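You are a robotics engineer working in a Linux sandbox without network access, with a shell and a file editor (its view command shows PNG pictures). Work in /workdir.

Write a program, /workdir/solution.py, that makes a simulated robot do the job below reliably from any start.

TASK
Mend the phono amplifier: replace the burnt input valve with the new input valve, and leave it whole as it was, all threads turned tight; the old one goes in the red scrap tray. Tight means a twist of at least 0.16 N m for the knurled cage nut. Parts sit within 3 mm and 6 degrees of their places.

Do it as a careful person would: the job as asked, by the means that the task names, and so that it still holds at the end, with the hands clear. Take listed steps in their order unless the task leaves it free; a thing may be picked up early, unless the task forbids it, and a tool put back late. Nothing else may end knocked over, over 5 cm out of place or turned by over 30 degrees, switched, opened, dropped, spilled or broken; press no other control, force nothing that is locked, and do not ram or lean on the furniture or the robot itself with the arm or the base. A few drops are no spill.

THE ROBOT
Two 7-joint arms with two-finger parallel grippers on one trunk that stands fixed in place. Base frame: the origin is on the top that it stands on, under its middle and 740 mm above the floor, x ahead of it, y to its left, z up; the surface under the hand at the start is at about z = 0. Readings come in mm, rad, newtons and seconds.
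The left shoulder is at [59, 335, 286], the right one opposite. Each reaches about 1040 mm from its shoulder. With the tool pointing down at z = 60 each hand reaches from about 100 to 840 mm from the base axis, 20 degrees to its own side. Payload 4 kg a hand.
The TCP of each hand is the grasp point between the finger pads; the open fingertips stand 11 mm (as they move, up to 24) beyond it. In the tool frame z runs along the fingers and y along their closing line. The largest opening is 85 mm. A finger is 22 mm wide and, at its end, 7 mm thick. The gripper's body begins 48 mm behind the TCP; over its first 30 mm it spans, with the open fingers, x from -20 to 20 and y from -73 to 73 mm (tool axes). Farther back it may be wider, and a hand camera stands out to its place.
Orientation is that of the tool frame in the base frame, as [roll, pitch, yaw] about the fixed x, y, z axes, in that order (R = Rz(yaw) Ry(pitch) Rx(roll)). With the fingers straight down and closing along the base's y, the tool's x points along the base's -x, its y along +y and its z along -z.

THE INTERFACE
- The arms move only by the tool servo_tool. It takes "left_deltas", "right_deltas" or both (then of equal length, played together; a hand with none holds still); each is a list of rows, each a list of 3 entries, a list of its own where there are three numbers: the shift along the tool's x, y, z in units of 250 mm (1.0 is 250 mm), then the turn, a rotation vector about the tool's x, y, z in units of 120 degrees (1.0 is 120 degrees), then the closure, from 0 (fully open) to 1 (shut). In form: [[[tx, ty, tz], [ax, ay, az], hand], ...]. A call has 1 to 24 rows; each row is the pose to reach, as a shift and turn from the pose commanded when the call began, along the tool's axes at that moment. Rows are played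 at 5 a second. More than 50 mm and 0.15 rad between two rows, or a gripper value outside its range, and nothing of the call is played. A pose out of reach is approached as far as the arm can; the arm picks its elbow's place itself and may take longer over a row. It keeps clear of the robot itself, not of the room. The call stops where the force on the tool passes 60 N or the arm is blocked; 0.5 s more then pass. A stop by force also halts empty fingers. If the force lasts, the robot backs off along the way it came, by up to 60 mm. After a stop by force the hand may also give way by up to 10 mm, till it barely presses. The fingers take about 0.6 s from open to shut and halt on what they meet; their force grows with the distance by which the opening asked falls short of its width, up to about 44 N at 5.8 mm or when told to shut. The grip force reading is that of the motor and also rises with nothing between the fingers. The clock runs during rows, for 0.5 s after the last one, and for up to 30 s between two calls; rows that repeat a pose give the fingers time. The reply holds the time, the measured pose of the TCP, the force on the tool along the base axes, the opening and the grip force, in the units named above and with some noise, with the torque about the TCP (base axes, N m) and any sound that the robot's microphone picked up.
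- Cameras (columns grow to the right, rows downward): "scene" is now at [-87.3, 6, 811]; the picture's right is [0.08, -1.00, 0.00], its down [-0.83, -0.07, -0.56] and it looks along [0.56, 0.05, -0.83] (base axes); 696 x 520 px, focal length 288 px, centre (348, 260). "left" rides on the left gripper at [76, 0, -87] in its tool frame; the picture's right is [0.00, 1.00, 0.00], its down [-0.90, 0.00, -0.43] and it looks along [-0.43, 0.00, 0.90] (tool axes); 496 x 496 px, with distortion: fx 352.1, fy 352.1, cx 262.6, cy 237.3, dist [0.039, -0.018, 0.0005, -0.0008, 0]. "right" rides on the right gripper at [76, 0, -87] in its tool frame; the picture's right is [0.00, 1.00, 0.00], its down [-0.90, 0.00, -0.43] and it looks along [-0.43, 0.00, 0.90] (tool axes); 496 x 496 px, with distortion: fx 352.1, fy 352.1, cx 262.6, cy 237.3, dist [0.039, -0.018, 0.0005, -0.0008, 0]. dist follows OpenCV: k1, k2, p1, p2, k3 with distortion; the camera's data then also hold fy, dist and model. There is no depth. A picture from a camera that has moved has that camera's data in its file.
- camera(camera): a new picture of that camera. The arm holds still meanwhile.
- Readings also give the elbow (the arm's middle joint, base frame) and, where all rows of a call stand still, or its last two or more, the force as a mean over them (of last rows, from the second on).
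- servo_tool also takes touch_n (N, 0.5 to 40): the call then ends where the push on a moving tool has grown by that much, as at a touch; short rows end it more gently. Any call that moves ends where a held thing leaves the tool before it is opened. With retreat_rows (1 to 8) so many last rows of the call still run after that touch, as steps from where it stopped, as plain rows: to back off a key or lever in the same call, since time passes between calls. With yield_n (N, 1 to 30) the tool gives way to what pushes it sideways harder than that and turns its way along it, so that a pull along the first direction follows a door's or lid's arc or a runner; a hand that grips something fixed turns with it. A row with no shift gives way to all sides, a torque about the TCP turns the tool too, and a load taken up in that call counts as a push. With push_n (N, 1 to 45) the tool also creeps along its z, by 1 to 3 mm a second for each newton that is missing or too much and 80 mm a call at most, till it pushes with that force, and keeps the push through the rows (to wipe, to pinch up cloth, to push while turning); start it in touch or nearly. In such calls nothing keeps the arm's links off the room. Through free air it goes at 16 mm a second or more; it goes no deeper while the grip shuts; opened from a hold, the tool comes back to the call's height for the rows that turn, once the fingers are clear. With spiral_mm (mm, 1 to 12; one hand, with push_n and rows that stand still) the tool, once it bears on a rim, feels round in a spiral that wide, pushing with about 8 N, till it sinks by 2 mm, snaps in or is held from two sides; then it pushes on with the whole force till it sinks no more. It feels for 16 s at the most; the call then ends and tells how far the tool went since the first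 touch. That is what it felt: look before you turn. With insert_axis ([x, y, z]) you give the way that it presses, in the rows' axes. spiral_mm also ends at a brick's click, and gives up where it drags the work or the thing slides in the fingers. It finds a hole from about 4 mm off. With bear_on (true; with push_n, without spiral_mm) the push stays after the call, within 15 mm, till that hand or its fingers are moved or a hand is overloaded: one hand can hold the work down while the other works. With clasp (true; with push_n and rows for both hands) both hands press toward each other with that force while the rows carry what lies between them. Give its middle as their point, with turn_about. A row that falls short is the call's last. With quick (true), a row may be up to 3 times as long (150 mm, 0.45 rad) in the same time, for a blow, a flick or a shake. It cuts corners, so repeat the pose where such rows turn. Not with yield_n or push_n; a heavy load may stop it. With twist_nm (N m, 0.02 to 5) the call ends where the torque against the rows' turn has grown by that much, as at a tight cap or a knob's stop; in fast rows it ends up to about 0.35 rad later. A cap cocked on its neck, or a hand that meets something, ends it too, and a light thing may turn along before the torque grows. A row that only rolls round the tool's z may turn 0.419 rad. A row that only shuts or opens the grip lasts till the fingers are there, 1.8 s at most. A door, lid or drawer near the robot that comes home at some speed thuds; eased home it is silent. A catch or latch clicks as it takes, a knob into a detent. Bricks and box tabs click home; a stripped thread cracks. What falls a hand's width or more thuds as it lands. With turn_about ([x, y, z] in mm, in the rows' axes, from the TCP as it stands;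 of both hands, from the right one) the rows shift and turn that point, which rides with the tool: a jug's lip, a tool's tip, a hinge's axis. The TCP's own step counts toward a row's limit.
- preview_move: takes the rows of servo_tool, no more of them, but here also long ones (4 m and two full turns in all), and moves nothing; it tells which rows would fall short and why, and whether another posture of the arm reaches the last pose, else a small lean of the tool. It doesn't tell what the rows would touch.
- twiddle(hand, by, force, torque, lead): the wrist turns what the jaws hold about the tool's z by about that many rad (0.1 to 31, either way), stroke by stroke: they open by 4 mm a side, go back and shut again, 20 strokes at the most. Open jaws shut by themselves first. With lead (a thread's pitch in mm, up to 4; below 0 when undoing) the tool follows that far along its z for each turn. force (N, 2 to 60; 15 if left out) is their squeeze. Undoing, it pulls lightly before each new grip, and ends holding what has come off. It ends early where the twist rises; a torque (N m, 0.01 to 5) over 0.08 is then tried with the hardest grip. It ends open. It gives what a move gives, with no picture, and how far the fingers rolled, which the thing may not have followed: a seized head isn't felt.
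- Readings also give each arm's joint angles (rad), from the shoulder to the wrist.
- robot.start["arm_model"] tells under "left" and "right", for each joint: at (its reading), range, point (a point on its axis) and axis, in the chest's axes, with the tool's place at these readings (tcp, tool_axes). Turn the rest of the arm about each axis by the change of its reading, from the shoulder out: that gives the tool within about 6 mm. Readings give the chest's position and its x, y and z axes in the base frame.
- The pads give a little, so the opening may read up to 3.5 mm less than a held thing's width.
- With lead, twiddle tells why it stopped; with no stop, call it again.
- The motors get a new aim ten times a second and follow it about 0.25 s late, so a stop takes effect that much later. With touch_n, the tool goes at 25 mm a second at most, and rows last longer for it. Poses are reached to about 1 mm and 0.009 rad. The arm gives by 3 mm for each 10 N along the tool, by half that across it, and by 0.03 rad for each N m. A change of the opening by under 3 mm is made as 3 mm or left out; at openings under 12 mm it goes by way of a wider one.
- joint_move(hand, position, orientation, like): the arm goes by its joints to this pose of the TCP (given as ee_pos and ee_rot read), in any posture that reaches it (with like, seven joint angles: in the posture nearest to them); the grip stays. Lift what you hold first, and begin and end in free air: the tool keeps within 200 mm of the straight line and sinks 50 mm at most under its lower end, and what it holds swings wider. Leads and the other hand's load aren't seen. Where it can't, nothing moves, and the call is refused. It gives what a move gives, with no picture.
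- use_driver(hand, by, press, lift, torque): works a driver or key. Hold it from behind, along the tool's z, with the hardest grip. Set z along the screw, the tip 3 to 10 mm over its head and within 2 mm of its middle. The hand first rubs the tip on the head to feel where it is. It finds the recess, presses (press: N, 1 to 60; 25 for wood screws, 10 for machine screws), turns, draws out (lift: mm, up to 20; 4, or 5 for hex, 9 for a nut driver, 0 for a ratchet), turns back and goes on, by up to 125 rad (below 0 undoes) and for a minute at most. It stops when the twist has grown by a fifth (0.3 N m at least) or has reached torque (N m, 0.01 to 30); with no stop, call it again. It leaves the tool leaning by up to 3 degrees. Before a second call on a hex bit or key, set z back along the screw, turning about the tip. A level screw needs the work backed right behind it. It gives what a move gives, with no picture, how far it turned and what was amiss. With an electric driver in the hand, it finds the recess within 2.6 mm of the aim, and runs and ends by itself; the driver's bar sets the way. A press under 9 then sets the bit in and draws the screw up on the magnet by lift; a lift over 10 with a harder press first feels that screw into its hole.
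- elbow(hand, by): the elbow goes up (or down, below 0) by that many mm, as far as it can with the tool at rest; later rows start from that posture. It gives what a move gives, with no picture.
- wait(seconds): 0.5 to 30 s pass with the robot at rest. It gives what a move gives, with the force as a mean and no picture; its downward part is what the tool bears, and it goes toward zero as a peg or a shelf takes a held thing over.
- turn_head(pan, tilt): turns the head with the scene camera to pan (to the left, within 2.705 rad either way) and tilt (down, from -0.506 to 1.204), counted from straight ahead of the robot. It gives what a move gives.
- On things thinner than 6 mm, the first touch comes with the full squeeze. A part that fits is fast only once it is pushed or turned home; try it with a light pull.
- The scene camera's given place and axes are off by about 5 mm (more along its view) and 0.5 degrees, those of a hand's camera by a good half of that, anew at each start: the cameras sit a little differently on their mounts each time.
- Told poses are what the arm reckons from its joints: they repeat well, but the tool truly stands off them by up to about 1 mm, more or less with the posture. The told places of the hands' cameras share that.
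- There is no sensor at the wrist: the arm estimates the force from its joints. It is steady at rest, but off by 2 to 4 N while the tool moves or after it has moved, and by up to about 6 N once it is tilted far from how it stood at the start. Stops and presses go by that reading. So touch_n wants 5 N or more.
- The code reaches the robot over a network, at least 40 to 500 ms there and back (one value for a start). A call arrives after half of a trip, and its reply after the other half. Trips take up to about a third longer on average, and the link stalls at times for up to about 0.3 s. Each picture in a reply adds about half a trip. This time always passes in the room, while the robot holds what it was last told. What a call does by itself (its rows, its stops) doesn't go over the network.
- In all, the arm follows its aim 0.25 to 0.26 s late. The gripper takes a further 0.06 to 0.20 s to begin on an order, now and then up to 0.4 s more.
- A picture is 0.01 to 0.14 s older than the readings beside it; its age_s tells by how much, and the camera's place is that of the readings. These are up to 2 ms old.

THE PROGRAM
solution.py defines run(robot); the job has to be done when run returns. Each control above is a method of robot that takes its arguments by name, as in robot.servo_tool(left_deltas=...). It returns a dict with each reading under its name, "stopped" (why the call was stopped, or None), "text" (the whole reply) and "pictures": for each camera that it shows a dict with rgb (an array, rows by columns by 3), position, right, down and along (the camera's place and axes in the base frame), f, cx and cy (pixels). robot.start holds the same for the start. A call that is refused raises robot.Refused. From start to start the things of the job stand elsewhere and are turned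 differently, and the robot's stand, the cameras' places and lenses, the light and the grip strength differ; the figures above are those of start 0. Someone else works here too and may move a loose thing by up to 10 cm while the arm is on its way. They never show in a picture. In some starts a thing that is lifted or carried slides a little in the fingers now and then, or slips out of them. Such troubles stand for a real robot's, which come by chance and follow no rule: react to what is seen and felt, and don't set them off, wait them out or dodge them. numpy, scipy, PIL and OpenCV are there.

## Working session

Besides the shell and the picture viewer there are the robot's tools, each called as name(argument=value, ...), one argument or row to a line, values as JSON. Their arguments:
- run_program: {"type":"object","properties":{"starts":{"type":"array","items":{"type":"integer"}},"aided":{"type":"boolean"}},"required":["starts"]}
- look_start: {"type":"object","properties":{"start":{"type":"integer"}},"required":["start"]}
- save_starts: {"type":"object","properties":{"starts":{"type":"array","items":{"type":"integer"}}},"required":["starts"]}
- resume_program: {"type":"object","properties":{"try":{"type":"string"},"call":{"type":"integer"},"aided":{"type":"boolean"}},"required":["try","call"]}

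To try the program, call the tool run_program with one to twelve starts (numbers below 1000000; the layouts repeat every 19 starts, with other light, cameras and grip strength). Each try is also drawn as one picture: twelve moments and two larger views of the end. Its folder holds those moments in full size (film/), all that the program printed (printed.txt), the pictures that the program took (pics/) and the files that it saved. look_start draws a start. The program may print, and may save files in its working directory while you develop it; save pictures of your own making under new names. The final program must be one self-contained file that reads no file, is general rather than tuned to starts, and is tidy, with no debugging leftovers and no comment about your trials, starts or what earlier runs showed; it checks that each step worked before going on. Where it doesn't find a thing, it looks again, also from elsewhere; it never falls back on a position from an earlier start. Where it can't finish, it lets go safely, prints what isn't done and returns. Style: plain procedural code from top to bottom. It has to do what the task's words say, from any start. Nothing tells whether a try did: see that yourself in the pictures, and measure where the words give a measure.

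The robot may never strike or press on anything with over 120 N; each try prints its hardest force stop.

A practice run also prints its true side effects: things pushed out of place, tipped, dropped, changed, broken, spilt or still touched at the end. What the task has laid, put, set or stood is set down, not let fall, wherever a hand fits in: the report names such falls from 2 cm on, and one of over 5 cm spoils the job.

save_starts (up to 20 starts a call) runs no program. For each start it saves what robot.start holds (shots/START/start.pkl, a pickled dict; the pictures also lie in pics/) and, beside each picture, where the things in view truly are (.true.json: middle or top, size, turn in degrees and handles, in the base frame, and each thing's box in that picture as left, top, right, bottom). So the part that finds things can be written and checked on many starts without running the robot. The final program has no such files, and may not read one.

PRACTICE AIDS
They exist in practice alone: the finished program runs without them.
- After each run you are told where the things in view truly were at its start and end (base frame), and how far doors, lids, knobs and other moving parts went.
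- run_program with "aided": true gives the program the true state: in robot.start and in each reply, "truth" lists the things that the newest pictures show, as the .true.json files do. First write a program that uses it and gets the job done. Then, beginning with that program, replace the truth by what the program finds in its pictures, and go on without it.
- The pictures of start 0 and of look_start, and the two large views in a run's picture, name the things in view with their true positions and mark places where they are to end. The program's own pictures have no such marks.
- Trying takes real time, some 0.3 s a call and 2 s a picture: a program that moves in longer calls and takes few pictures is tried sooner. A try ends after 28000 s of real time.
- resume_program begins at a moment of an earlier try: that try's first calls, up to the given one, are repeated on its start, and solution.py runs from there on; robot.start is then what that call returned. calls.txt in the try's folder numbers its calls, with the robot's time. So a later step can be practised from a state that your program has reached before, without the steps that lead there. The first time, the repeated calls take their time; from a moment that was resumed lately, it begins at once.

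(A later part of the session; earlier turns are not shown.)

```bash
cd /workdir/dev && cat p3_models.py p4_world.py
```

```text
CAMERA_MOUNT = frame(76.4, 0.0, -87.0, np.pi / 2, 0.0, -0.4444)
BOARD_TOP, BOARD_HALF, TRAY_FLOOR, CHASSIS_TOP = 11.0, (360.0, 160.0), 15.0, 52.0
PITCH, THREAD, STROKE = 0.8, 38.8, 3.8

# A part's frame lies in the middle of its top face; the amplifier's lies under its middle valve, at z = 0.
SEATS = {"first nut": frame(-88, 0, 140.4), "second nut": frame(88, 0, 140.4), "cage": frame(0, 0, 128.0),
         "bar": frame(0, 0, 125.6), "shield": frame(-50, 0, 116.8), "burnt valve": frame(-50, 0, 107.0),
         "new valve": frame(-50, 0, 107.0)}
HEIGHT = {"nut": 12.2, "cage": 69.0, "bar": 12.6, "shield": 64.0, "valve": 52.0}
WIDTH = {"nut": 23.2, "cage": 54.0, "bar": 26.0, "shield": 29.7, "valve": 20.5}
GRIP_HEIGHT = {"nut": 14.0, "cage": 7.0, "bar": 13.0, "shield": -3.0, "valve": -3.0}
ROUND = ("nut", "shield", "valve")
# Heights over the seat: those from which the part and its seat are looked at, and where it should first bear.
APPROACH = {"nut": (40, 16), "cage": (90, 20), "bar": (45, 20), "shield": (70,), "valve": (55, 14)}
FIRST_TOUCH = {"nut": 3.5, "cage": 0.0, "bar": 0.0, "shield": 8.0, "valve": 6.0}

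SHAPES = {
    "nut": [box(EYE, (-12, 12), (-12, 12), (-12, 0))],
    "cage": [box(EYE, (-100, 100), (-27, 27), (-3, 0)), box(EYE, (-80, 80), (-27, 27), (-69, 0))],
    "bar": [box(EYE, (-98, 98), (-11, 11), (-4, 0)), box(EYE, (-30, 30), (-13, 13), (-12.6, 0))],
    "shield": [box(EYE, (-15, 15), (-15, 15), (-64, 0))],
    "valve": [box(EYE, (-10, 10), (-10, 10), (-52, 0))],
    "block": [box(EYE, (-16, 16), (-16, 16), (11, 20))],
    "tray": [box(EYE, (-65, 65), (-45, 45), (11, 15))]
    + [box(EYE, (-65, 65), (41 * s, 45 * s), (11, 39)) for s in (-1, 1)]
    + [box(EYE, (61 * s, 65 * s), (-45, 45), (11, 39)) for s in (-1, 1)],
    "amp": [box(EYE, (-105, 105), (-47, 103), (11, 52)), box(EYE, (55, 88), (-60, -47), (20, 44)),
            box(EYE, (-11, 61), (-11, 11), (52, 118))]
    + [box(frame(70 * s, 76), (-22, 22), (-22, 22), (52, 93)) for s in (-1, 1)]
    + [box(frame(88 * s), (-6, 6), (-6, 6), (52, 122)) for s in (-1, 1)]
    + [box(frame(88 * s), (-2.5, 2.5), (-2.5, 2.5), (122, 137)) for s in (-1, 1)],
}
# In the board's frame: the ground, sunk by a fingertip's leeway, and the room that is left to the things around it.
SURROUNDINGS = [box(EYE, (-360, 360), (-160, 160), (-40, 3)), box(EYE, (-900, 900), (-900, 900), (-40, -8)),
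                box(frame(0, 170, roll=-0.3), (-900, 900), (0, 120), (0, 290)),
                box(EYE, (-900, 900), (255, 900), (0, 275))] + [
    box(frame(yaw=turn) @ frame(385, pitch=0.6), (0, 200), (-170, 170), (0, 160)) for turn in (0, np.pi)]
TRUNK = [box(EYE, (-60, 60), (-60, 60), (0, 900))] + [
    box(frame(*SHOULDER[hand]), (-90, 90), (-90, 90), (-286, 60)) for hand in HANDS]
CAMERA_AND_WRIST = [box(EYE, (38, 102), (-28, 28), (-130, -72)), box(EYE, (30, 88), (-48, 48), (-168, -138)),
                    box(EYE, (-56, -36), (-20, 20), (-104, -63)), box(EYE, (-58, 58), (-58, 58), (-370, -160))]

# Patterns to search for: layers of (height, colour, patches), each patch a weight with its x and y ranges.
PATTERNS = {
    "board": [(BOARD_TOP, "warm", border(1, (-360, 360), (-160, 160), 0, 14)
               + border(-1, (-346, 346), (-146, 146), 0, 14))],
    "tray": [(34, "red", [(1, (-65, 65), (-45, 45))] + border(-1, (-65, 65), (-45, 45), 3, 12))],
    "block": [(18, "grey", border(1, (-9, 9), (-9, 9), 0, 6) + border(-0.7, (-16, 16), (-16, 16), 2, 4)
               + [(-0.3, (-4, 4), (-4, 4))])],
    "amp": [(52, "green", [(1, (-105, 105), (-47, 103))] + border(-1, (-105, 105), (-47, 103), 2, 15)),
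            (92, "grey", [(0.25, (-86, -54), (60, 92)), (0.25, (54, 86), (60, 92)), (-0.5, (-35, 35), (60, 92))])],
}
LYING_VALVE = mirrored([(1, (-11, 11), (-6, 6)), (-0.6, (-11, 11), (9, 14)), (-0.5, (12.5, 15), (-8, 8)),
                        (0.6, (16, 24), (-4, 4)), (-0.4, (15, 26), (10, 15)), (-0.1, (29, 35), (-8, 8))])


def kind_of(name):
    return name.split()[-1]


def outline(name, eye):
    """The edges by which a thing is measured, in its own frame, as an eye in that frame sees them."""
    kind = kind_of(name)
    if kind == "amp":
        edges = [rounded(rectangle((-104.5, 104.5), (-46.4, 102.6), 51.7), eye, 0.0)]
        edges += [rounded(circle(x, 75.8, 92.6, 21.55), eye, 2.0) for x in (-69.8, 69.8)]
    elif kind == "socket":
        edges = [circle(-50, 0, 61.5, radius, 1.0) for radius in (6.6, 11.8)]
    elif kind == "board":
        edges = [rectangle((-360, 360), (-160, 160), BOARD_TOP, 8.0)]
    elif kind == "tray":
        edges = [rounded(rectangle((-64.5, 64.5), (-44.5, 44.5), 38.5), eye, 0.0)]
    elif kind == "cage":
        edges = [rectangle((-100, 100), (-27, 27), 0)] + [circle(x, 0, 0, 7.9) for x in (-50, 0, 50)]
    elif kind == "bar":
        edges = [segment((32 * s, y, 0), (98 * s, y, 0)) for s in (-1, 1) for y in (-11, 11)]
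        edges += [segment((x, -11, 0), (x, 11, 0), 2.0) for x in (-97.9, 97.9)]
        edges += [circle(x, 0, 0, 6.3) for x in (-50, 0, 50)]
    elif kind == "nut":
        edges = [circle(0, 0, 0, 11.9, 1.5), circle(0, 0, 0, 2.6, 1.0)]
    elif kind == "shield":
        edges = [circle(0, 0, 0, 14.3, 1.2), circle(0, 0, 0, 6.8, 1.2), flanks(0, 0, (-62, -4), 14.8, eye, 6.0),
                 near_half(-64, 14.8, eye)]
    elif name == "burnt valve":
        edges = [dome(-10.2, 10.55, eye), circle(0, 0, 0, 1.7, 0.9), near_half(-15, 10.4, eye),
                 near_half(-43.5, 10.1, eye), flanks(0, 0, (-43, -16), 10.2, eye, 4.0)]
    else:
        edges = [dome(-10.25, 10.2, eye), circle(0, 0, -3.7, 6.45, 1.5), near_half(-15, 9.15, eye),
                 near_half(-44.8, 10.15, eye), flanks(0, 0, (-44, -12), 10.2, eye, 4.0)]
    return np.vstack(edges)


def top_pattern(kind, ground):
    """The pattern of a part that stands on that ground."""
    x, y, _ = SHAPES[kind][0][1]
    inset, sunk = (0.3 * x, 0.5 * x * (kind == "valve")) if kind in ROUND else (1.0, 0.0)
    return [(ground + HEIGHT[kind] - sunk, "red" if kind == "bar" else "grey",
             [(1, (inset - x, x - inset), (inset - y, y - inset))] + border(-1, (-x, x), (-y, y), 2, 6))]


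def lying_pattern(name, ground):
    """The pattern of a round part that lies on that ground."""
    x, y = HEIGHT[kind_of(name)] / 2, WIDTH[kind_of(name)] / 2
    rod = [(1, (3 - x, x - 3), (2 - y, y - 2))] + border(-1, (-x, x), (-y, y), 2, 5)
    if ground == TRAY_FLOOR:
        return [(ground + y, "red", [(-weight, *ranges) for weight, *ranges in rod])]
    return [(ground + y, "grey", LYING_VALVE if name == "new valve" else rod)]


def upright(kind):
    """A part's frame when it stands, in a level frame on the ground under its middle."""
    return frame(z=HEIGHT[kind])


def laid(kind):
    """A round part's frame when it lies with its foot toward x, in a level frame on the ground under its middle."""
    return frame(-HEIGHT[kind] / 2, 0, WIDTH[kind] / 2, pitch=-np.pi / 2)


def is_lying(pose):
    return pose[2, 2] < 0.5


def top_grips(kind):
    """Tool poses, in the part's frame, that take an upright part from above."""
    headings = np.arange(24) * np.pi / 12 if kind in ROUND else (0, np.pi)
    return [frame(z=GRIP_HEIGHT[kind], yaw=heading) @ FLIP for heading in headings]


def side_grip(kind, heading, lean):
    """The tool pose, in the part's frame, that takes a lying part by its middle."""
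    tips = frame(-9 * np.sin(lean) * np.cos(heading), 0, 2.0 + 11 * abs(np.sin(lean)), heading, lean)
    return inverse(laid(kind)) @ tips @ frame(z=tip_reach(WIDTH[kind])) @ FLIP


HOVER = 55.0
MAP_CELL = 2.0
CLEAR = 0.5


def bodies(without=()):
    """The boxes of everything known to be on the bench."""
    return [shape for name, pose in state["poses"].items() if name not in without
            for shape in placed(pose, SHAPES[kind_of(name)])]


def obstacles(without=()):
    return bodies(without) + state["surroundings"] + TRUNK


def hand_points(width):
    width = round(width)
    if width not in state["skins"]:
        state["skins"][width] = skin(gripper_boxes(width) + CAMERA_AND_WRIST)
    return state["skins"][width]


def load_boxes(hand):
    """The boxes of the part that a hand holds, in its tool frame."""
    held = state["held"]
    return placed(inverse(held["grip"]), SHAPES[kind_of(held["name"])]) if held and hand == state["hand"] else []


def best_option(options, room_of):
    """Of (merit, option) pairs, the option with the most merit plus room; room counts from 0 up to 1."""
    top, chosen = -np.inf, None
    for merit, option in sorted(options, key=lambda pair: -pair[0]):
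        if merit + 1 <= top:
            break
        room = room_of(option)
        if room >= 0 and merit + min(room, 1) > top:
            top, chosen = merit + min(room, 1), option
    return chosen


def travel(hand, goal):
    """Goes to a pose by the lowest way that keeps the hand and its load clear of everything."""
    a, b = ends_of(hand, goal)
    points, boxes = hand_points(max(reading(hand, "width"), state["asked"][hand])), obstacles()
    if load_boxes(hand):
        points = np.vstack([points, skin(load_boxes(hand))])
    direct, ways = [a] + between(a, b, 30), []
    for height in [0, *np.arange(max(a[2], b[2]), 440, 20)]:
        way = [np.array([*p[:2], max(p[2], min(height, ceiling(hand, pose_at(p)))), *p[3:]]) for p in direct]
        ways.append((min(clearance(apply(pose_at(p), points), boxes) for p in way), way))
        if ways[-1][0] > 18:
            break
    most = max(room for room, _ in ways)
    way = next(way for room, way in ways if room > min(18, most - 2))
    stride = 30 if load_boxes(hand) else 42
    places = between(a, way[0], stride) + [way[0]] if way[0][2] > a[2] + 1 else []
    for p, q in zip(way, way[1:]):
        places += between(p, q, 42)
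    if way[-1][2] > b[2] + 1:
        places += [way[-1]] + between(way[-1], b, stride)
    reply = follow(hand, places)
    if load_boxes(hand):
        check_grip()
    if not reply["stopped"] and (gap(tool(hand), goal)[0] > 3 or gap(tool(hand), goal)[1] > 0.02):
        reply = move(hand, goal)
    if reply["stopped"] or gap(tool(hand), goal)[0] > 6:
        raise Trouble(f"the {hand} hand didn't get where it was sent ({reply['stopped']})")


def rest_pose(hand):
    side = 1 if hand == "left" else -1
    return frame(290, 590 * side, 400, np.pi + 0.84 * side) @ FLIP


def retire(hand):
    if gap(tool(hand), rest_pose(hand))[0] > 30:
        travel(hand, rest_pose(hand))


def take_over(hand):
    """Makes a hand the working one and gets the other out of its way."""
    retire(HANDS[1 - HANDS.index(hand)])
    state["hand"] = hand


def look(camera):
    picture = call("camera", camera=camera)["pictures"][camera]
    if camera == "scene":
        return make_view(camera, picture, 0)
    view = make_view(camera, picture, reading(camera, "width"))
    state["tool"][camera] = view["told"] @ inverse(CAMERA_MOUNT)
    return {**view, "load": placed(tool(camera), load_boxes(camera))}


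def viewpoint(hand, target, distance, roll=0.0):
    """A reachable pose that shows a place from about that distance, near a wrist angle; None if there is none."""
    home = bearing_of(hand, frame(*target) @ FLIP) + np.pi
    options = []
    for lean in np.arange(0, 0.8, 0.1):
        for turn in (0, -0.4, 0.4, -0.8, 0.8):
            pose = frame(*target, home, lean) @ frame(yaw=roll + turn) @ frame(76 - 0.27 * distance, 0, distance - 87)
            if ease(hand, pose @ FLIP) > 0.1:
                options.append((min(ease(hand, pose @ FLIP), 0.4) - lean - abs(turn) / 2, pose @ FLIP))
    boxes = obstacles()
    return best_option(options, lambda pose: (clearance(apply(pose, hand_points(85)), boxes) - 15) / 15)


def look_from(hand, target, distance, roll=0.0):
    """A list with one view of the target, or an empty one if the hand can't get there."""
    pose = viewpoint(hand, target, distance, roll)
    if pose is None:
        return []
    take_over(hand)
    if not state["held"]:
        state["asked"][hand] = FULL_WIDTH
    travel(hand, pose)
    return [look(hand)]


def edges_seen(view, name, pose, boxes):
    edges = outline(name, apply(inverse(pose), camera_pose(view)[:3, 3]))
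    return edges[visible(view, apply(pose, edges[:, :3]), boxes, 6.0)]


def measure(views, name, guess, leeway=4.0, height_leeway=0.3):
    """A thing's pose near a guess, and the share of its edges that were found."""
    kind = kind_of(name)
    boxes = bodies(() if kind in ("amp", "socket") else (name,))
    pivot = frame(*guess[:3, 3])

    def moved(values):
        return pivot @ frame(*values) @ inverse(pivot) @ guess

    items = [(view, edges_seen(view, name, guess, boxes), lambda p, view=view: inverse(camera_pose(view)) @ moved(p))
             for view in views]
    if sum(len(edges) for _, edges, _ in items) < 25:
        return guess, 0.0
    turn_leeway = 1e-6 if kind in ROUND + ("socket",) and not is_lying(guess) else leeway / 80
    reaches = [r for r in (14, 10, 6, 4) if r <= 2.5 * max(leeway, height_leeway)] + [3, 2, 1.5, 1.5]
    values, quality = fit(items, (leeway, leeway, height_leeway, turn_leeway), reaches)
    return moved(values), quality


def place_amp(pose):
    state["poses"]["amp"] = at_height(pose, 0)
    for name in state["seated"]:
        state["poses"][name] = seat(name)


def seat(name):
    return state["poses"]["amp"] @ SEATS[name]


def track_amp(views, leeway=3.0):
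    pose, quality = measure(views, "amp", state["poses"]["amp"], leeway)
    if quality > 0.55:
        place_amp(pose)
    return quality > 0.55


def note_board_tint(views):
    tints = [flatten(view, at_height(state["board"], BOARD_TOP), BOARD_HALF, 5, bodies()) for view in views]
    state["board tint"][views[0]["camera"]] = np.median(np.vstack([tint[shown] for tint, shown in tints]), axis=0)


def place_board(pose):
    """Notes the board, turned so that its y axis points to the robot's side, where tall things may stand."""
    state["board"] = at_height(pose, 0) @ frame(yaw=np.pi * (pose[:2, 1] @ pose[:2, 3] > 0))
    state["surroundings"] = placed(state["board"], SURROUNDINGS)


def find_on_board(views, name, cell, least):
    """Searches the whole board for the amplifier or the tray."""
    yaws = np.radians(np.arange(0, 360 if name == "amp" else 180, 3))
    score, pose = search(views, PATTERNS[name], state["board"], (420, 240), cell, yaws)[0]
    if score < least:
        raise Trouble(f"the {name} isn't to be seen")
    return pose


def overview(pan, tilt):
    """Finds the board, the tray and the amplifier roughly with the head's camera."""
    for hand in HANDS:
        retire(hand)
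    call("turn_head", pan=pan, tilt=tilt)
    view, region = look("scene"), frame(450)
    tint, shown = flatten(view, at_height(region, BOARD_TOP), (300, 300), 5)
    state["board tint"]["scene"] = np.median(tint[shown], axis=0)
    score, board = search([view], PATTERNS["board"], region, (450, 600), 5, np.radians(np.arange(0, 180, 1.5)))[0]
< truncated lines 325-341 >
..., (185, 0.0), (200, 1.9)):
        views += look_from(hand, apply(state["poses"]["amp"], (0, 10, 120)), distance, roll) if distance else []
        for reaches in ((16, 12, 8, 5, 3), (3, 2, 1.5, 1.5)):
            amp, mount, items = state["poses"]["amp"], state["mount"][hand], []
            for view in views:
                for name in ("amp", "cage", "first nut", "second nut"):
                    def pose_of(p, view=view, name=name):
                        play_on_studs = frame(p[9], p[10]) if name == "cage" else EYE
                        return (inverse(view["told"] @ mount @ frame(*p[:6])) @ amp @ frame(p[6], p[7], 0, p[8])
                                @ SEATS.get(name, EYE) @ play_on_studs)
                    items.append((view, edges_seen(view, name, state["poses"][name], bodies()), pose_of))
            values, quality = fit(items, (3, 3, 4, 0.005, 0.005, 0.005, 8, 8, 0.06, 0.5, 0.5), reaches)
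            state["mount"][hand] = mount @ frame(*values[:6])
            place_amp(amp @ frame(values[6], values[7], 0, values[8]))
    if quality < 0.6:
        state["mount"][hand] = EYE
        raise Trouble(f"the {hand} camera's views of the amplifier don't agree")
    if len(views) > 2:
        state["hands"].append(hand)


def hands_by_preference():
    if state["held"]:
        return [state["hand"]]
    return sorted(state["hands"], key=lambda hand: hand != state["hand"])


def view_of(target, distance, roll=0.0):
    for hand in hands_by_preference():
        views = look_from(hand, target, distance, roll)
        if views:
            return views
    return []


def survey(roll=0.0):
    """Looks the whole board over from above and notes what stands where; returns the views."""
    targets = [apply(state["board"], (u, -25, BOARD_TOP)) for u in (-260, -85, 85, 260)]
    if np.linalg.norm(targets[0] - tool(state["hand"])[:3, 3]) > np.linalg.norm(targets[-1] - tool(state["hand"])[:3, 3]):
        targets.reverse()
    views = [view for target in targets for view in view_of(target, 380, roll)]
    if not views:
        raise Trouble("no hand can look at the board")
    if not track_amp(views):
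        place_amp(find_on_board(views, "amp", 3, 0.4))
        if not track_amp(views, 8.0):
            raise Trouble("the amplifier's outline isn't clear")
    score, tray = search(views, PATTERNS["tray"], state["board"], (420, 240), 3, np.radians(np.arange(0, 180, 3)))[0]
    if score > 0.7:
        state["poses"]["tray"] = at_height(measure(views, "tray", tray)[0], 0)
    place_board(measure(views, "board", measure(views, "board", state["board"], 15.0)[0])[0])
    if "bare" not in state:
        blocks = search(views, PATTERNS["block"], state["board"], BOARD_HALF, 1.5, [0.0], bodies(), 8)
        state["poses"].update({f"{i} block": pose for i, (score, pose) in enumerate(blocks) if score > 0.55})
    bare = False
    for view in views:
        tint, shown = flatten(view, at_height(state["board"], BOARD_TOP), BOARD_HALF, MAP_CELL, bodies())
        bare = bare | (shown & (sum(shade(view, tint, colour) for colour in ("grey", "green", "red")) < 0.45))
    state["bare"] = ndimage.distance_transform_edt(np.pad(bare[1:-1, 1:-1], 1)) * MAP_CELL
    return views


def ground_under(point):
    """The height of the surface at a place."""
    for pose, half, height in ((state["poses"]["tray"], (62, 42), TRAY_FLOOR),
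                               (state["poses"]["amp"] @ frame(y=28), (105, 75), CHASSIS_TOP),
                               (state["board"], np.add(BOARD_HALF, 4), BOARD_TOP)):
        if np.all(np.abs(apply(inverse(pose), point[:3])[:2]) < half):
            return height
    return 0.0


def grounds_near(point, reach):
    return {ground_under(point[:3] + [dx, dy, 0]) for dx in (-reach, 0, reach) for dy in (-reach, 0, reach)}


def dome_lead(view, middle):
    """Above 0 if a lying valve's dome points along x: there the glass is busy, and the pins make stripes."""
    tint, _ = flatten(view, middle, (27, 7), 0.5)
    along, across = (np.clip(np.abs(cv2.Sobel(tint[..., 2], -1, dx, 1 - dx)) / 0.6, 0, 1) for dx in (1, 0))
    busy, striped = shade(view, tint, "grey") + along + across, across - along
    return (busy[:, ::-1] - busy)[:, 14:24].mean() + (striped - striped[:, ::-1])[:, :10].mean()


def match_lying(views, name, centre, reach):
    """The pose of a round part that lies near a place; None if there is none."""
    kind, boxes, matches = kind_of(name), bodies((name,)), []
    for ground in grounds_near(centre, reach):
        layers = lying_pattern(name, ground)
        _, pose = search(views, layers, frame(*centre[:2]), (reach + 38, reach + 38), 1.0,
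                         np.radians(np.arange(0, 180, 5)), boxes)[0]
        score, pose = search(views, layers, pose, (42, 24), 0.5, np.radians(np.arange(-6, 7, 1.5)), boxes)[0]
        if score > 0.6 and ground_under(pose[:3, 3]) == ground:
            matches.append((score, at_height(pose, ground)))
    if not matches:
        return None
    _, pose = max(matches, key=lambda match: match[0])
    lead = np.mean([dome_lead(view, raised(pose, WIDTH[kind] / 2)) for view in views])
    return pose @ frame(yaw=np.pi * (lead > 0)) @ laid(kind) if abs(lead) > 0.3 or name == "burnt valve" else None


def match_upright(views, name, centre, heading):
    """The pose of a part that stands near a place, turned about as it was; None if there is none."""
    kind, matches = kind_of(name), []
    reach = 40 + SHAPES[kind][0][1][0]
    yaws = np.zeros(1) if kind in ROUND else np.radians(np.arange(-90, 90, 2))
    for ground in grounds_near(centre, 20):
        _, pose = search(views, top_pattern(kind, ground), frame(*centre[:2], 0, heading), (reach, reach), 1.5, yaws,
                         bodies((name,)))[0]
        pose, _ = measure(views, name, at_height(pose, ground) @ upright(kind), 5.0)
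        matches.append(measure(views, name, pose, 2.0))
    pose, quality = max(matches, key=lambda match: match[1])
    return pose if quality > CLEAR else None


def match_seated(views, name):
    """The pose of a part that sits on its seat, perhaps too high; None if it doesn't."""
    pose, quality = max((measure(views, name, raised(seat(name), height), 0.6, 2.0) for height in (0, 3, 6)),
                        key=lambda match: match[1] - 0.02 * abs(match[0] - seat(name))[2, 3])
    return pose if quality > CLEAR else None


def find_part(name):
    """Searches the bench for a part that isn't where it was, from other sides too if need be."""
    kind, last = kind_of(name), state["lost"][name]
    heading = 0.0 if last is None or is_lying(last) else unframe(last)[3]
    was_on_amp = last is not None and np.linalg.norm((last - seat(name))[:2, 3]) < 40
    yaws = np.radians(np.arange(0, 180, 6))
    for roll in (0.0, 1.2, -1.2):
        views, places = survey(roll), []
        if was_on_amp and match_seated(view_of(seat(name)[:3, 3], 170, roll), name) is not None:
            state["seated"].add(name)
            return seat(name)
        for ground in (BOARD_TOP, CHASSIS_TOP):
            patterns = [(top_pattern(kind, ground), yaws[:1] if kind in ROUND else yaws)] * (last is not None)
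            for layers, turns in patterns + [(lying_pattern(name, ground), yaws)] * (kind in ("valve", "shield")):
                places += [(score, at_height(pose, layers[0][0])[:3, 3]) for score, pose in
                           search(views, layers, state["board"], (430, 230), 2, turns, bodies(), 4)
                           if score > 0.25 and (ground_under(pose[:3, 3]) == CHASSIS_TOP) == (ground == CHASSIS_TOP)]
        tried = []
        for _, place in sorted(places, key=lambda pair: -pair[0]):
            if len(tried) < 3 and all(np.linalg.norm((place - other)[:2]) > 25 for other in tried):
                tried.append(place)
                views = view_of(place, 210, roll - 0.9) + view_of(place, 210, roll + 0.9)
                pose = match_upright(views, name, place, heading) if views and last is not None else None
                if pose is None and views and kind in ("valve", "shield"):
                    pose = match_lying(views, name, place, 25)
                if pose is not None:
                    return pose
    raise Trouble(f"the {name} isn't to be seen")


def find_lost():
    for name in list(state["lost"]):
        state["poses"][name] = find_part(name)
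        del state["lost"][name]


def lose(name, pose, reason):
    """Notes that a part has to be searched for, and where it was last."""
    state["lost"][name] = pose
    state["seated"].discard(name)
    state["poses"].pop(name, None)
    state["spots"].pop(name, None)
    raise Trouble(f"the {name} {reason}")


def spot_part(views, name, reach=10.0):
    """Checks and refines a part's pose in views from close by."""
    known = state["poses"][name]
    if is_lying(known):
        pose = match_lying(views, name, apply(known, (0, 0, -HEIGHT[kind_of(name)] / 2)), reach)
    elif name in state["seated"] and track_amp(views):
        pose = match_seated(views, name)
    else:
        pose, quality = measure(views, name, known)
        pose = pose if quality > CLEAR - 0.1 else None
    if pose is None:
        lose(name, known, "isn't where it was")
    state["poses"][name] = pose


def is_holding(hand, name):
    return abs(reading(hand, "width") - WIDTH[kind_of(name)]) < 3.5 and reading(hand, "gripper_force") > 8


def held_pose():
    return tool(state["hand"]) @ inverse(state["held"]["grip"])


def check_grip():
    name, pose = state["held"]["name"], held_pose()
    if not is_holding(state["hand"], name):
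        state["held"] = None
        lose(name, pose, "has left the fingers")


def check_load():
    """Measures how the held part sits in the fingers; returns the view."""
    hand, held = state["hand"], state["held"]
    view, kind, pads = look(hand), kind_of(held["name"]), frame(z=15)
    check_grip()
    to_camera, fits = inverse(camera_pose(view)) @ tool(hand) @ pads, [(CLEAR, held["grip"])]
    for slide in [EYE] + [frame(x, 0, z, pitch=tip) for x in (-5, 0, 5) for z in (0, 6) for tip in (-0.15, 0, 0.15)]:
        part = slide @ inverse(pads) @ inverse(held["grip"])
        values, quality = fit([(view, edges_seen({**view, "load": []}, held["name"], tool(hand) @ pads @ part, []),
                                lambda p: to_camera @ frame(*p) @ part)],
                              (2, 0.3, 2, 1e-6 if kind in ROUND else 0.01, 0.04, 0.004), (8, 6, 4, 3, 2, 1.5, 1.5))
        fits.append((quality - 0.1 * (slide is not EYE), inverse(pads @ frame(*values) @ part)))
        if slide is EYE and quality > 0.65:
            break
    held["grip"] = max(fits, key=lambda match: match[0])[1]
    return view


def reach_merit(hand, pose):
    return min(ease(hand, pose), ease(hand, pose @ frame(z=-HOVER)))


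def room_at(pose, width, boxes):
    """The least room round the hand on the last stretch to a pose."""
    return min(clearance(apply(pose @ frame(z=-back), hand_points(width)), boxes) for back in (0, 25, HOVER))


def opening_for(name, pose, others):
    """The widest useful opening that leaves room round the fingers at a pose, and that room."""
    options = []
    for extra in (16, 10, 6):
        width = WIDTH[kind_of(name)] + extra
        options.append((width, room_at(pose, width, others)))
        if options[-1][1] > 3:
            break
    return max(options, key=lambda option: option[1] + option[0] / 10)


def choose_grip(name, grips, onward=lambda hand, grip: 1.0, least_room=-3.0):
    """The hand and grip that suit a part's place best, and its next place by the onward merit; None if none does."""
    pose, others, options = state["poses"][name], obstacles((name,)), []
    for hand in state["hands"]:
        for grip in grips:
            merit = reach_merit(hand, pose @ grip)
            merit = min(merit, onward(hand, grip)) if merit > 0 else merit
            if merit > 0:
                options.append((merit + 0.4 * (hand == state["hand"]), (hand, grip)))
    return best_option(options, lambda option: (opening_for(name, pose @ option[1], others)[1] - least_room) / 12)


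def choose_spot(name, hand, grip, rest, fetches):
    """A bare place on the board for a part, from which one of the (hand, grip) pairs can fetch it again.

    Returns the part's pose there, or None; rest is its pose over the ground."""
    if (rest @ grip)[2, 2] > -0.45:
        return None
    kind = kind_of(name)
    body = skin(placed(rest, SHAPES[kind]))
    saved = [shape for other, spot in state["spots"].items() if other != name for shape in spot["body"]]
    fetching = [shape for other, spot in state["spots"].items() if other != name for shape in spot["hand"]]
    present, things = obstacles((name,)), bodies((name,)) + saved + fetching
    grid = np.array([(u, v) for u in range(-340, 341, 20) for v in range(-140, 141, 14)], float)
    options = []
    for yaw in np.arange(0, 2 * np.pi, np.pi / (6 if kind in ROUND and not is_lying(rest) else 12)):
        cells = np.round((grid[:, None] + apply(frame(yaw=yaw), body)[:, :2] + BOARD_HALF) / MAP_CELL).astype(int)
        margins = state["bare"][np.clip(cells[..., 1], 0, state["bare"].shape[0] - 1),
                                np.clip(cells[..., 0], 0, state["bare"].shape[1] - 1)].min(axis=1)
        for (u, v), margin in zip(grid[margins > 8], margins[margins > 8]):
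            pose = state["board"] @ frame(u, v, BOARD_TOP, yaw) @ rest
            merit = reach_merit(hand, pose @ grip)
            if merit > 0.05 and all(gap(pose, other)[0] > 40 for other in state["shunned"]):
                next_hand, next_grip = max(fetches, key=lambda fetch: ease(fetch[0], pose @ fetch[1]))
                merit = min(merit, reach_merit(next_hand, pose @ next_grip), 0.8)
                if merit > 0.05:
                    options.append((merit + min(margin, 30) / 60 - gap(pose, seat(name))[0] / 500,
                                    (pose, pose @ next_grip)))

    def room_of(option):
        room = clearance(apply(option[0] @ inverse(rest), body), things) - 8
        for T, boxes in ((option[0] @ grip, present), (option[1], present + saved)):
            if room >= 0:
                room = min(room, room_at(T, WIDTH[kind] + 16, boxes) - 6)
        return room / 5

    choice = best_option(options, room_of)
    if choice is None:
        return None
    state["spots"][name] = {"body": placed(choice[0], SHAPES[kind]),
                            "hand": placed(choice[1], gripper_boxes(WIDTH[kind] + 16) + CAMERA_AND_WRIST)}
    return choice[0]


def set_places_aside():
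    """Keeps room on the board for the large parts before the small ones are put down."""
    for name in ("cage", "bar", "shield"):
        if name in state["seated"] and name not in state["spots"]:
            choice = choose_grip(name, top_grips(name)[::12 if name == "shield" else 1], least_room=-50)
            if choice:
                choose_spot(name, *choice, upright(name), [choice])
```

```bash
cd /workdir/dev && cat p5_job.py hooks.py res.py build.sh xb.sh lg.sh
```

```text
def descend(hand, goal, beyond=0.0):
    """Goes down to a pose, slowly at the end, until it touches; returns how far above the pose it ended."""
    a, b = ends_of(hand, goal)
    over, near, under = (b + [0, 0, dz, 0, 0, 0] for dz in (a[2] - b[2], min(9.0, a[2] - b[2]), -beyond))
    follow(hand, between(a, over, 5) + between(over, near, 20) + between(near, under, 1.6), touch_n=6)
    return tool(hand)[2, 3] - goal[2, 3]


def grasp(name, hand, grip):
    """Takes hold of a part where it is seen to be; returns the grip that came of it."""
    take_over(hand)
    state["asked"][hand], _ = opening_for(name, state["poses"][name] @ grip, obstacles((name,)))
    planned = state["poses"][name]
    travel(hand, planned @ grip @ frame(z=-HOVER))
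    spot_part([look(hand)], name)
    pose = state["poses"][name]
    if gap(pose, planned)[0] > 12 or gap(pose, planned)[1] > 0.3:
        raise Trouble(f"the {name} has moved")
    goal = pose @ grip
    a, over = ends_of(hand, goal @ frame(z=10 - HOVER))
    follow(hand, between(a, over, 20) + between(over, np.append(goal[:3, 3], over[3:]), 20), touch_n=9)
    spot_part([look(hand)], name)
    in_hand = inverse(tool(hand)) @ (pose if is_lying(pose) else state["poses"][name])
    if gap(tool(hand), goal)[0] > 4 or gap(state["poses"][name], pose)[0] > (12 if is_lying(pose) else 5):
        raise Trouble(f"the fingers didn't get round the {name}")
    set_jaws(hand, 0)
    if not is_holding(hand, name):
        lose(name, state["poses"][name], "isn't between the fingers")
    return inverse(frame(in_hand[0, 3], 0, in_hand[2, 3]) @ frame(*-inverse(grip)[:3, 3]) @ inverse(grip))


def stroke(hand, turn, **options):
    """Grips the nut, turns it (anticlockwise above 0), lets go and turns back, following the thread."""
    count = int(abs(turn) / 0.41) + 1
    rolls = [frame(yaw=-turn * i / count) for i in range(count + 1)]
    shut, opened = WIDTH["nut"] - 6.5, WIDTH["nut"] + 9
    steps = rolls + [rolls[-1]] + rolls[-2::-1] + [frame(z=-turn * PITCH / (2 * np.pi))]
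    return play(hand, steps, [shut] * (count + 1) + [opened] * (count + 2), **options)


def nut_grip(name, hand, roll):
    """The grip on a seated nut that leaves the wrist at this angle."""
    heading = bearing_of(hand, seat(name) @ FLIP) + np.pi + roll
    return frame(z=GRIP_HEIGHT["nut"], yaw=heading - unframe(seat(name))[3]) @ FLIP


def amp_hand(name):
    """The hand that reaches a part's seat best."""
    return max(state["hands"], key=lambda hand: 0.3 * (hand == state["hand"]) + max(
        reach_merit(hand, seat(name) @ grip) for grip in top_grips(kind_of(name))))


def unscrew(name, hand):
    """Turns the gripped nut until it comes off its thread."""
    while state["turns"][name] > 2.9 * STROKE:
        state["turns"][name] -= STROKE
        if stroke(hand, STROKE)["stopped"]:
            raise Trouble(f"the {name} doesn't turn")
    state["turns"][name] = 0.0
    for _ in range(4):
        if "come off" in call("twiddle", hand=hand, by=-20, lead=-PITCH, force=30)["text"]:
            state["asked"][hand] = 0
            return
    raise Trouble(f"the {name} doesn't come off")


def pick(name, choice):
    """Takes a part up with the chosen hand and grip, the first bit slowly."""
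    if choice is None:
        raise Trouble(f"no hand can get at the {name}")
    hand, grip = choice[0], grasp(name, *choice)
    if name in state["seated"] and kind_of(name) == "nut":
        unscrew(name, hand)
    a, b = ends_of(hand, raised(tool(hand), 15 if name in state["seated"] else 5))
    state["held"] = {"name": name, "grip": grip}
    state["seated"].discard(name)
    state["poses"].pop(name)
    state["spots"].pop(name, None)
    follow(hand, between(a, b, 2.5) + between(b, b + [0, 0, 20, 0, 0, 0], 10))
    check_load()


def pick_from_above(name, onward=lambda hand, grip: 1.0):
    if name in state["seated"] and kind_of(name) == "nut":
        pick(name, (amp_hand(name), nut_grip(name, amp_hand(name), -STROKE / 2)))
    else:
        pick(name, choose_grip(name, top_grips(kind_of(name)), onward))


def straight_grips(kind):
    """Grips on a lying part that leave the camera a steep view of it."""
    return [side_grip(kind, heading, lean) for heading in (np.pi, 0) for lean in (0, 0.3, 0.55)]


def slanted_grips(kind):
    """Grips on a lying part, from its top end, that still lean little enough when it stands."""
    return [side_grip(kind, np.pi, lean) for lean in (0.8, 0.9)]


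def release(pose):
    """Lets go of the held part, notes where it is left and backs the hand off."""
    hand, name = state["hand"], state["held"]["name"]
    set_jaws(hand, opening_for(name, tool(hand), obstacles())[0])
    state["held"], state["poses"][name] = None, pose
    move(hand, tool(hand) @ frame(z=-HOVER), 15)


def set_down(pose, leeway=4.0):
    """Carries the held part to a pose on a level surface and leaves it there."""
    hand, held = state["hand"], state["held"]
    travel(hand, raised(pose @ held["grip"], 25))
    view = check_load()
    if ground_under(pose[:3, 3]) == TRAY_FLOOR and measure([view], "tray", state["poses"]["tray"])[1] < 0.4:
        raise Trouble("the tray isn't where it was")
    short = descend(hand, pose @ held["grip"], 8)
    check_grip()
    if short > leeway:
        state["shunned"].append(pose)
        raise Trouble(f"the {held['name']} didn't come down on its place")
    shift(hand, (0, 0, 1.0))
    release(pose)


def put_aside():
    """Stands the held part on the board, or lays it where it can be taken at a slant if it is held too flat."""
    hand, name, grip = state["hand"], state["held"]["name"], state["held"]["grip"]
    kind, pose = kind_of(name), None
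    if grip[2, 2] < -0.45:
        set_places_aside()
        fetches = [(amp_hand(name), other) for other in top_grips(kind)[::6]] if kind == "valve" else [(hand, grip)]
        pose = choose_spot(name, hand, grip, upright(kind), fetches)
    for next_grip in (slanted_grips(kind)[0], straight_grips(kind)[0]):
        if pose is None and kind in ("valve", "shield"):
            pose = choose_spot(name, hand, grip, laid(kind), [(other, next_grip) for other in state["hands"]])
    if pose is None:
        raise Trouble(f"there is no room for the {name}")
    set_down(pose)
    spot_part([look(hand)], name)


def stand_up(name):
    """Sees to it that a loose part stands on the board, ready to be taken from above."""
    for _ in range(5):
        if state["held"]:
            put_aside()
        if not is_lying(state["poses"][name]):
            return
        kind = kind_of(name)
        pick(name, choose_grip(name, slanted_grips(kind), least_room=3)
             or choose_grip(name, straight_grips(kind), lambda _, grip: max(-grip[2, 0], 0.3) - abs(grip[2, 2]) / 2))
    raise Trouble(f"the {name} can't be stood up")


def remove(name):
    if name in state["seated"] or (not state["held"] and ground_under(state["poses"][name][:3, 3]) == CHASSIS_TOP):
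        stand_up(name)
        pick_from_above(name)
    stand_up(name)


def in_tray(name):
    return name in state["poses"] and ground_under(apply(state["poses"][name], (0, 0, -26))) == TRAY_FLOOR


def scrap(name):
    """Lays a valve in the tray, leaning as far as the grip allows so that it settles on its side."""
    if in_tray(name):
        return
    if not state["held"]:
        pick(name, choose_grip(name, (straight_grips if is_lying(state["poses"][name]) else top_grips)("valve")))
    hand, grip, options = state["hand"], state["held"]["grip"], []
    for yaw in np.arange(0, 2 * np.pi, np.pi / 12):
        for lean, height in ((np.pi / 2, 10.3), (0.75, 4.1), (0.55, 3.1)):
            for spin in np.arctan2(grip[0, 1], grip[1, 1]) + np.array([0, np.pi]):
                level = at_height(state["poses"]["tray"], TRAY_FLOOR) @ frame(yaw=yaw)
                pose = level @ frame(-26, 0, height, pitch=lean) @ frame(z=HEIGHT["valve"], yaw=spin)
                if (pose @ grip)[2, 2] < -0.6 and reach_merit(hand, pose @ grip) > 0:
                    options.append((reach_merit(hand, pose @ grip) + lean + 0.2 * abs(np.cos(yaw)), (pose, level)))
    choice = best_option(options, lambda o: (clearance(apply(o[0] @ grip, hand_points(36)), obstacles()) - 3) / 8)
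    if choice is None:
        raise Trouble("the tray is out of reach")
    set_down(choice[0], 9.0)
    state["poses"][name] = choice[1] @ frame(yaw=np.pi) @ laid("valve")
    spot_part(view_of(at_height(choice[1], TRAY_FLOOR)[:3, 3], 190), name, 40.0)
    if not in_tray(name):
        raise Trouble(f"the {name} isn't in the tray")


def seatings(name, hand, grip):
    """(merit, turn) for the ways in which a part so held goes on its seat; best is the way it sat."""
    kind = kind_of(name)
    headings = [place_of(nut_grip(name, hand, STROKE / 2))[3]] if kind == "nut" else [0, np.pi]
    turns = [wrap(heading - place_of(grip)[3]) for heading in headings]
    turns = [turn if kind in ROUND else np.pi * round(turn / np.pi) for turn in turns]
    return [(reach_merit(hand, seat(name) @ frame(yaw=turn) @ grip)
             * (1 if abs(turn) < 0.1 or kind in ("nut", "valve") else 0.05), turn) for turn in turns]


def line_up(name, heights):
    """Brings the held part over its seat, looking at both from each height; returns the tool's pose for the seat."""
    hand, held = state["hand"], state["held"]
    turn = frame(yaw=max(seatings(name, hand, held["grip"]))[1])
    travel(hand, raised(seat(name) @ turn @ held["grip"], heights[0]))
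    for height in heights:
        if height != heights[0] and descend(hand, raised(seat(name) @ turn @ held["grip"], height)) > 3:
            raise Trouble(f"the {name} met something on the way to its seat")
        view = check_load()
        if not track_amp([view], 1.5) and height == heights[0]:
            raise Trouble("the amplifier isn't where it was")
        if kind_of(name) == "valve" and height == heights[0]:
            pose, quality = measure([view], "socket", state["poses"]["amp"], 1.5)
            if quality < CLEAR:
                raise Trouble("the socket isn't free")
            place_amp(pose)
    return seat(name) @ turn @ held["grip"]


def sits_home(name):
    """Whether the picture shows the part right down on its seat."""
    pose = match_seated([{**look(state["hand"]), "load": []}], name)
    return pose is not None and pose[2, 3] - seat(name)[2, 3] < 2.0


def press_home(name, goal):
    """Pushes the held valve or shield on until it snaps in; a shield that bears on its rim feels for its collar."""
    hand = state["hand"]
    if name == "shield" and tool(hand)[2, 3] > goal[2, 3] + 3:
        if "snap" in play(hand, [EYE] * 2, push_n=22, spiral_mm=3)["text"]:
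            return
    for force in (20, 32):
        a, b = ends_of(hand, at_height(tool(hand), goal[2, 3] - 0.3 * force - 2))
        push = force - max(reading(hand, "force")[2] - 3, 0)
        if "snap" in follow(hand, between(a, b, 1.2), touch_n=float(np.clip(push, 8, 40)))["text"]:
            return
    if not sits_home(name):
        raise Trouble(f"the {name} doesn't snap in")


def screw_on(name):
    """Starts the held nut on its stud, runs it down and turns it tight."""
    hand = state["hand"]
    stroke(hand, -STROKE, push_n=6)
    state["held"], state["turns"][name] = None, STROKE
    state["seated"].add(name)
    track_amp([look(hand)], 1.5)
    move(hand, raised(seat(name) @ nut_grip(name, hand, STROKE / 2), (THREAD - STROKE) * PITCH / (2 * np.pi)))
    while state["turns"][name] < THREAD - 2 * STROKE:
        if stroke(hand, -STROKE, twist_nm=0.3)["stopped"]:
            break
        state["turns"][name] += STROKE
    for _ in range(5):
        text = call("twiddle", hand=hand, by=20, lead=PITCH, force=15, torque=0.24)["text"]
        if "rose to the torque" in text:
            state["asked"][hand] = WIDTH["nut"] + 12
            move(hand, raised(tool(hand), HOVER), 15)
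            return
    raise Trouble(f"the {name} doesn't get tight")


def refit(name):
    kind = kind_of(name)
    if state["held"] and state["held"]["grip"][2, 2] > -0.9 or not state["held"]:
        stand_up(name)
        pick_from_above(name, lambda hand, grip: max(seatings(name, hand, grip))[0])
    hand = state["hand"]
    goal = line_up(name, APPROACH[kind])
    if descend(hand, goal, 3) > FIRST_TOUCH[kind] + 4:
        play(hand, [EYE] * 2, push_n=8, spiral_mm=4)
    check_grip()
    if kind == "nut":
        screw_on(name)
    else:
        if kind in ("valve", "shield"):
            press_home(name, goal)
        state["seated"].add(name)
        release(seat(name))
    spot_part([look(hand)], name)
    if state["poses"][name][2, 3] - seat(name)[2, 3] > 2.5:
        raise Trouble(f"the {name} sits too high")


def get_bearings(attempt):
    """Finds the board, the amplifier and the tray, and sets both hands' cameras by the amplifier."""
    overview(*((0.0, 1.0), (0.3, 0.9), (-0.3, 0.9), (0.0, 0.8))[attempt % 4])
    distance = {hand: gap(frame(*SHOULDER[hand]), state["poses"]["tray"])[0] for hand in HANDS}
    for hand in sorted(HANDS, key=lambda hand: -abs(distance[hand] - 520)):
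        if hand not in state["hands"]:
            calibrate(hand)
    if not state["hands"]:
        raise Trouble("no hand can get at the amplifier")


def recover():
    """Gets the working hand clear and has a fresh look at the bench."""
    hand = state["hand"]
    if not state["held"]:
        set_jaws(hand, min(max(reading(hand, "width") + 10 * (reading(hand, "gripper_force") > 8), 15), FULL_WIDTH))
    if tool(hand)[2, 3] < 200:
        shift(hand, (0, 0, 40), 8)
    if state["held"]:
        check_load()
    if not state["lost"]:
        survey()


def let_go():
    """Leaves whatever is still held on the bench and takes both hands out of the way."""
    for action in (put_aside, lambda: set_down(at_height(held_pose(), 40), np.inf)):
        if state["held"]:
            try:
                action()
            except (Trouble, state["robot"].Refused) as trouble:
                print(trouble)
    for hand in HANDS:
        try:
            retire(hand)
        except (Trouble, state["robot"].Refused) as trouble:
            print(trouble)


def run(robot):
    state.clear()
    state.update({"robot": robot, "reading": {}, "tool": {}, "skins": {}, "board tint": {},
                  "mount": {camera: EYE for camera in HANDS + ("scene",)}, "hands": [], "hand": "left", "held": None,
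                  "asked": {hand: FULL_WIDTH for hand in HANDS}, "poses": {}, "spots": {}, "shunned": [],
                  "lost": {"new valve": None},
                  "seated": set(SEATS) - {"new valve"}, "turns": {"first nut": THREAD, "second nut": THREAD},
                  "surroundings": [box(EYE, (-900, 1200), (-900, 900), (0, 300))]})
    note_readings(robot.start)
    covers = ["first nut", "second nut", "cage", "bar", "shield"]
    steps = ([("find", None, "amplifier"), ("stand up", stand_up, "new valve")]
             + [("take off", remove, name) for name in covers] + [("scrap", scrap, "burnt valve")]
             + [("fit", refit, name) for name in ["new valve"] + covers[::-1]])
    attempt = 0
    while steps and attempt < 6:
        _, action, name = steps[0]
        try:
            if action is None:
                get_bearings(attempt)
            else:
                if attempt:
                    recover()
                find_lost()
                action(name)
            steps, attempt = steps[1:], 0
        except (Trouble, robot.Refused) as trouble:
            print(f"Trying again: {trouble}")
            attempt += 1
    let_go()
    print("Not done: " + ", ".join(f"{verb} the {name}" for verb, _, name in steps) if steps else "The job is done.")


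# ---------------- development hooks ----------------
import pickle, time, traceback, copy, sys
_LOG=open('log.txt','w'); _N={'call':0,'depth':0,'q':[],'truth':{}}
def _r(v,n=1): return np.round(np.asarray(v,float),n).tolist()
def _P(T):
    u=unframe(T); return '%s%s'%(_r(u[:3]),_r(np.degrees(u[3:])))
def _f(v):
    if isinstance(v,np.ndarray): return (_P(v@FLIP)+'^' if v[2,2]<-0.2 else _P(v)) if v.shape==(4,4) else str(_r(v,3 if v.size>3 else 1))
    if isinstance(v,dict): return 'view' if 'told' in v else '{}'
    if isinstance(v,(list,tuple)): return '('+','.join(_f(x) for x in v[:4])+(',..' if len(v)>4 else '')+')'
    if isinstance(v,float): return '%.2f'%v
    return str(v)[:40]
def log(*a): print(' '*_N['depth']+' '.join(str(x) for x in a),file=_LOG,flush=True)
_call=call
def call(control,**k):
    r=_call(control,**k); _N['call']+=1
    for t in r.get('truth',[]):
        if 'centre' in t: _N['truth'].setdefault(t['name'],[])
    for n in {t['name'] for t in r.get('truth',[]) if 'centre' in t}: _N['truth'][n]=[t for t in r['truth'] if t['name']==n and 'centre' in t]
    if control=='camera':
        pickle.dump({k_:v for k_,v in state.items() if k_ not in('robot','skins','reading','bare')}|{'width':{h:reading(h,'width') for h in HANDS},'truth':r.get('truth'),'camera':k['camera']},open('st%04d.pkl'%_N['call'],'wb'))
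        log('#%d'%_N['call'],'camera',k['camera'])
    else:
        h=k.get('hand') or ('left' if 'left_deltas' in k else 'right')
        ex=[l[:230] for l in r['text'].split('\n') if l and not l.startswith(('left_','right_','clock','chest','head pan')) and 'joints allow' not in l]
        log('#%d'%_N['call'],'t%.0f'%r['clock'],control[:5],h[0],len(k.get(h+'_deltas',[])),{a:b for a,b in k.items() if 'deltas' not in a and a!='hand'} or '',_P(tool(h)@FLIP),'F',r[h+'_force'],'Tz',r[h+'_wrist_torque'][2],'w',r[h+'_width'],'g',r[h+'_gripper_force'],'q',_r(r[h+'_joint angles'][2::2]),'el%.0f'%np.degrees(np.arcsin(min(1,(r[h+'_elbow'][2]-286)/421))),ex or '')
    return r
def _wrap(name,pre=True):
    f=globals()[name]
    def g(*a,**k):
        if pre: log('>',name,*[_f(x) for x in a]); _N['depth']+=1
        t=time.process_time()
        if name=='check_load': _N['q']=[]
        try: r=f(*a,**k)
        except Trouble as e:
            if not hasattr(e,'seen'): log('!! Trouble',e); e.seen=1
            raise
        finally:
            if pre: _N['depth']-=1
        dt=time.process_time()-t
        if not pre: log('=',name,*[_f(x) for x in a if isinstance(x,str)],_f(r),'cpu%.1f'%dt if dt>1 else '')
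        elif r is not None and name!='check_load' and name!='survey': log('<',name,_f(r))
        if name=='check_load' and state['held']: log('  in hand',_P(inverse(state['held']['grip']@FLIP)),'q%.2f n%d'%(max(_N['q']),len(_N['q'])))
        if name=='fit': _N['q'].append(r[1])
        return r
    globals()[name]=g
for _n in 'overview calibrate survey find_part spot_part check_load grasp pick release set_down stand_up unscrew remove scrap refit descend recover let_go press_home screw_on'.split():
    if _n in globals(): _wrap(_n)
for _n in 'measure search choose_grip choose_spot fit match_lying match_upright match_seated sits_home'.split(): _wrap(_n,False)
_run=run
def run(robot):
    try: _run(robot)
    except Exception as e:
        log(traceback.format_exc()); print('EXC',repr(e)[:200])
    log('mounts',{h:_P(m) for h,m in state['mount'].items()})
def restore(robot, run, n, start):
    import pickle
    d=pickle.load(open(f'/workdir/runs/{run}/st{n:04d}.pkl','rb')); state.clear(); state.update(d)
    s=pickle.load(open(f'/workdir/shots/{start%19}/start.pkl','rb'))
    if 'arm_model' not in robot.start: robot.start['arm_model']=s['arm_model']
    state.update({'robot':robot,'reading':{},'skins':{}}); note_readings(robot.start); call('wait',seconds=0.5)
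    state.setdefault('bare',ndimage.distance_transform_edt(np.pad(np.ones((159,359),bool),1))*2)
#!/bin/bash
cd /workdir/dev; cat p1_motion.py p2_vision.py p3_models.py p4_world.py p5_job.py > ../solution.py; [ "$1" = final ] || cat hooks.py >> ../solution.py; python -m py_compile ../solution.py
#!/bin/bash
cd /workdir/dev; cat p1_motion.py p2_vision.py p3_models.py p4_world.py p5_job.py res.py $1 hooks.py > ../solution.py
#!/bin/bash
# lg.sh run [from-pattern] [n]
awk -v p="${2:-.}" '$0~p{f=1} f' /workdir/runs/$1/log.txt | grep -v 'camera \|> check_load\|> spot_part\|< spot_part True\|> lift\|> release\|> descend\|^  *File\|^    [a-z~^]\|= fit\|= search' | sed -E 's/servo //; s/; the commanded pose now[^"]*//; s/stopped in row/stop/; s/\((right|left) hand\): the force on the tool changed by as much as was asked/touch/; s/-0\.0([^0-9])/0\1/g; s/, /,/g; s/\.0([],])/\1/g' | cut -c1-${W:-230} | head -${3:-150}
```

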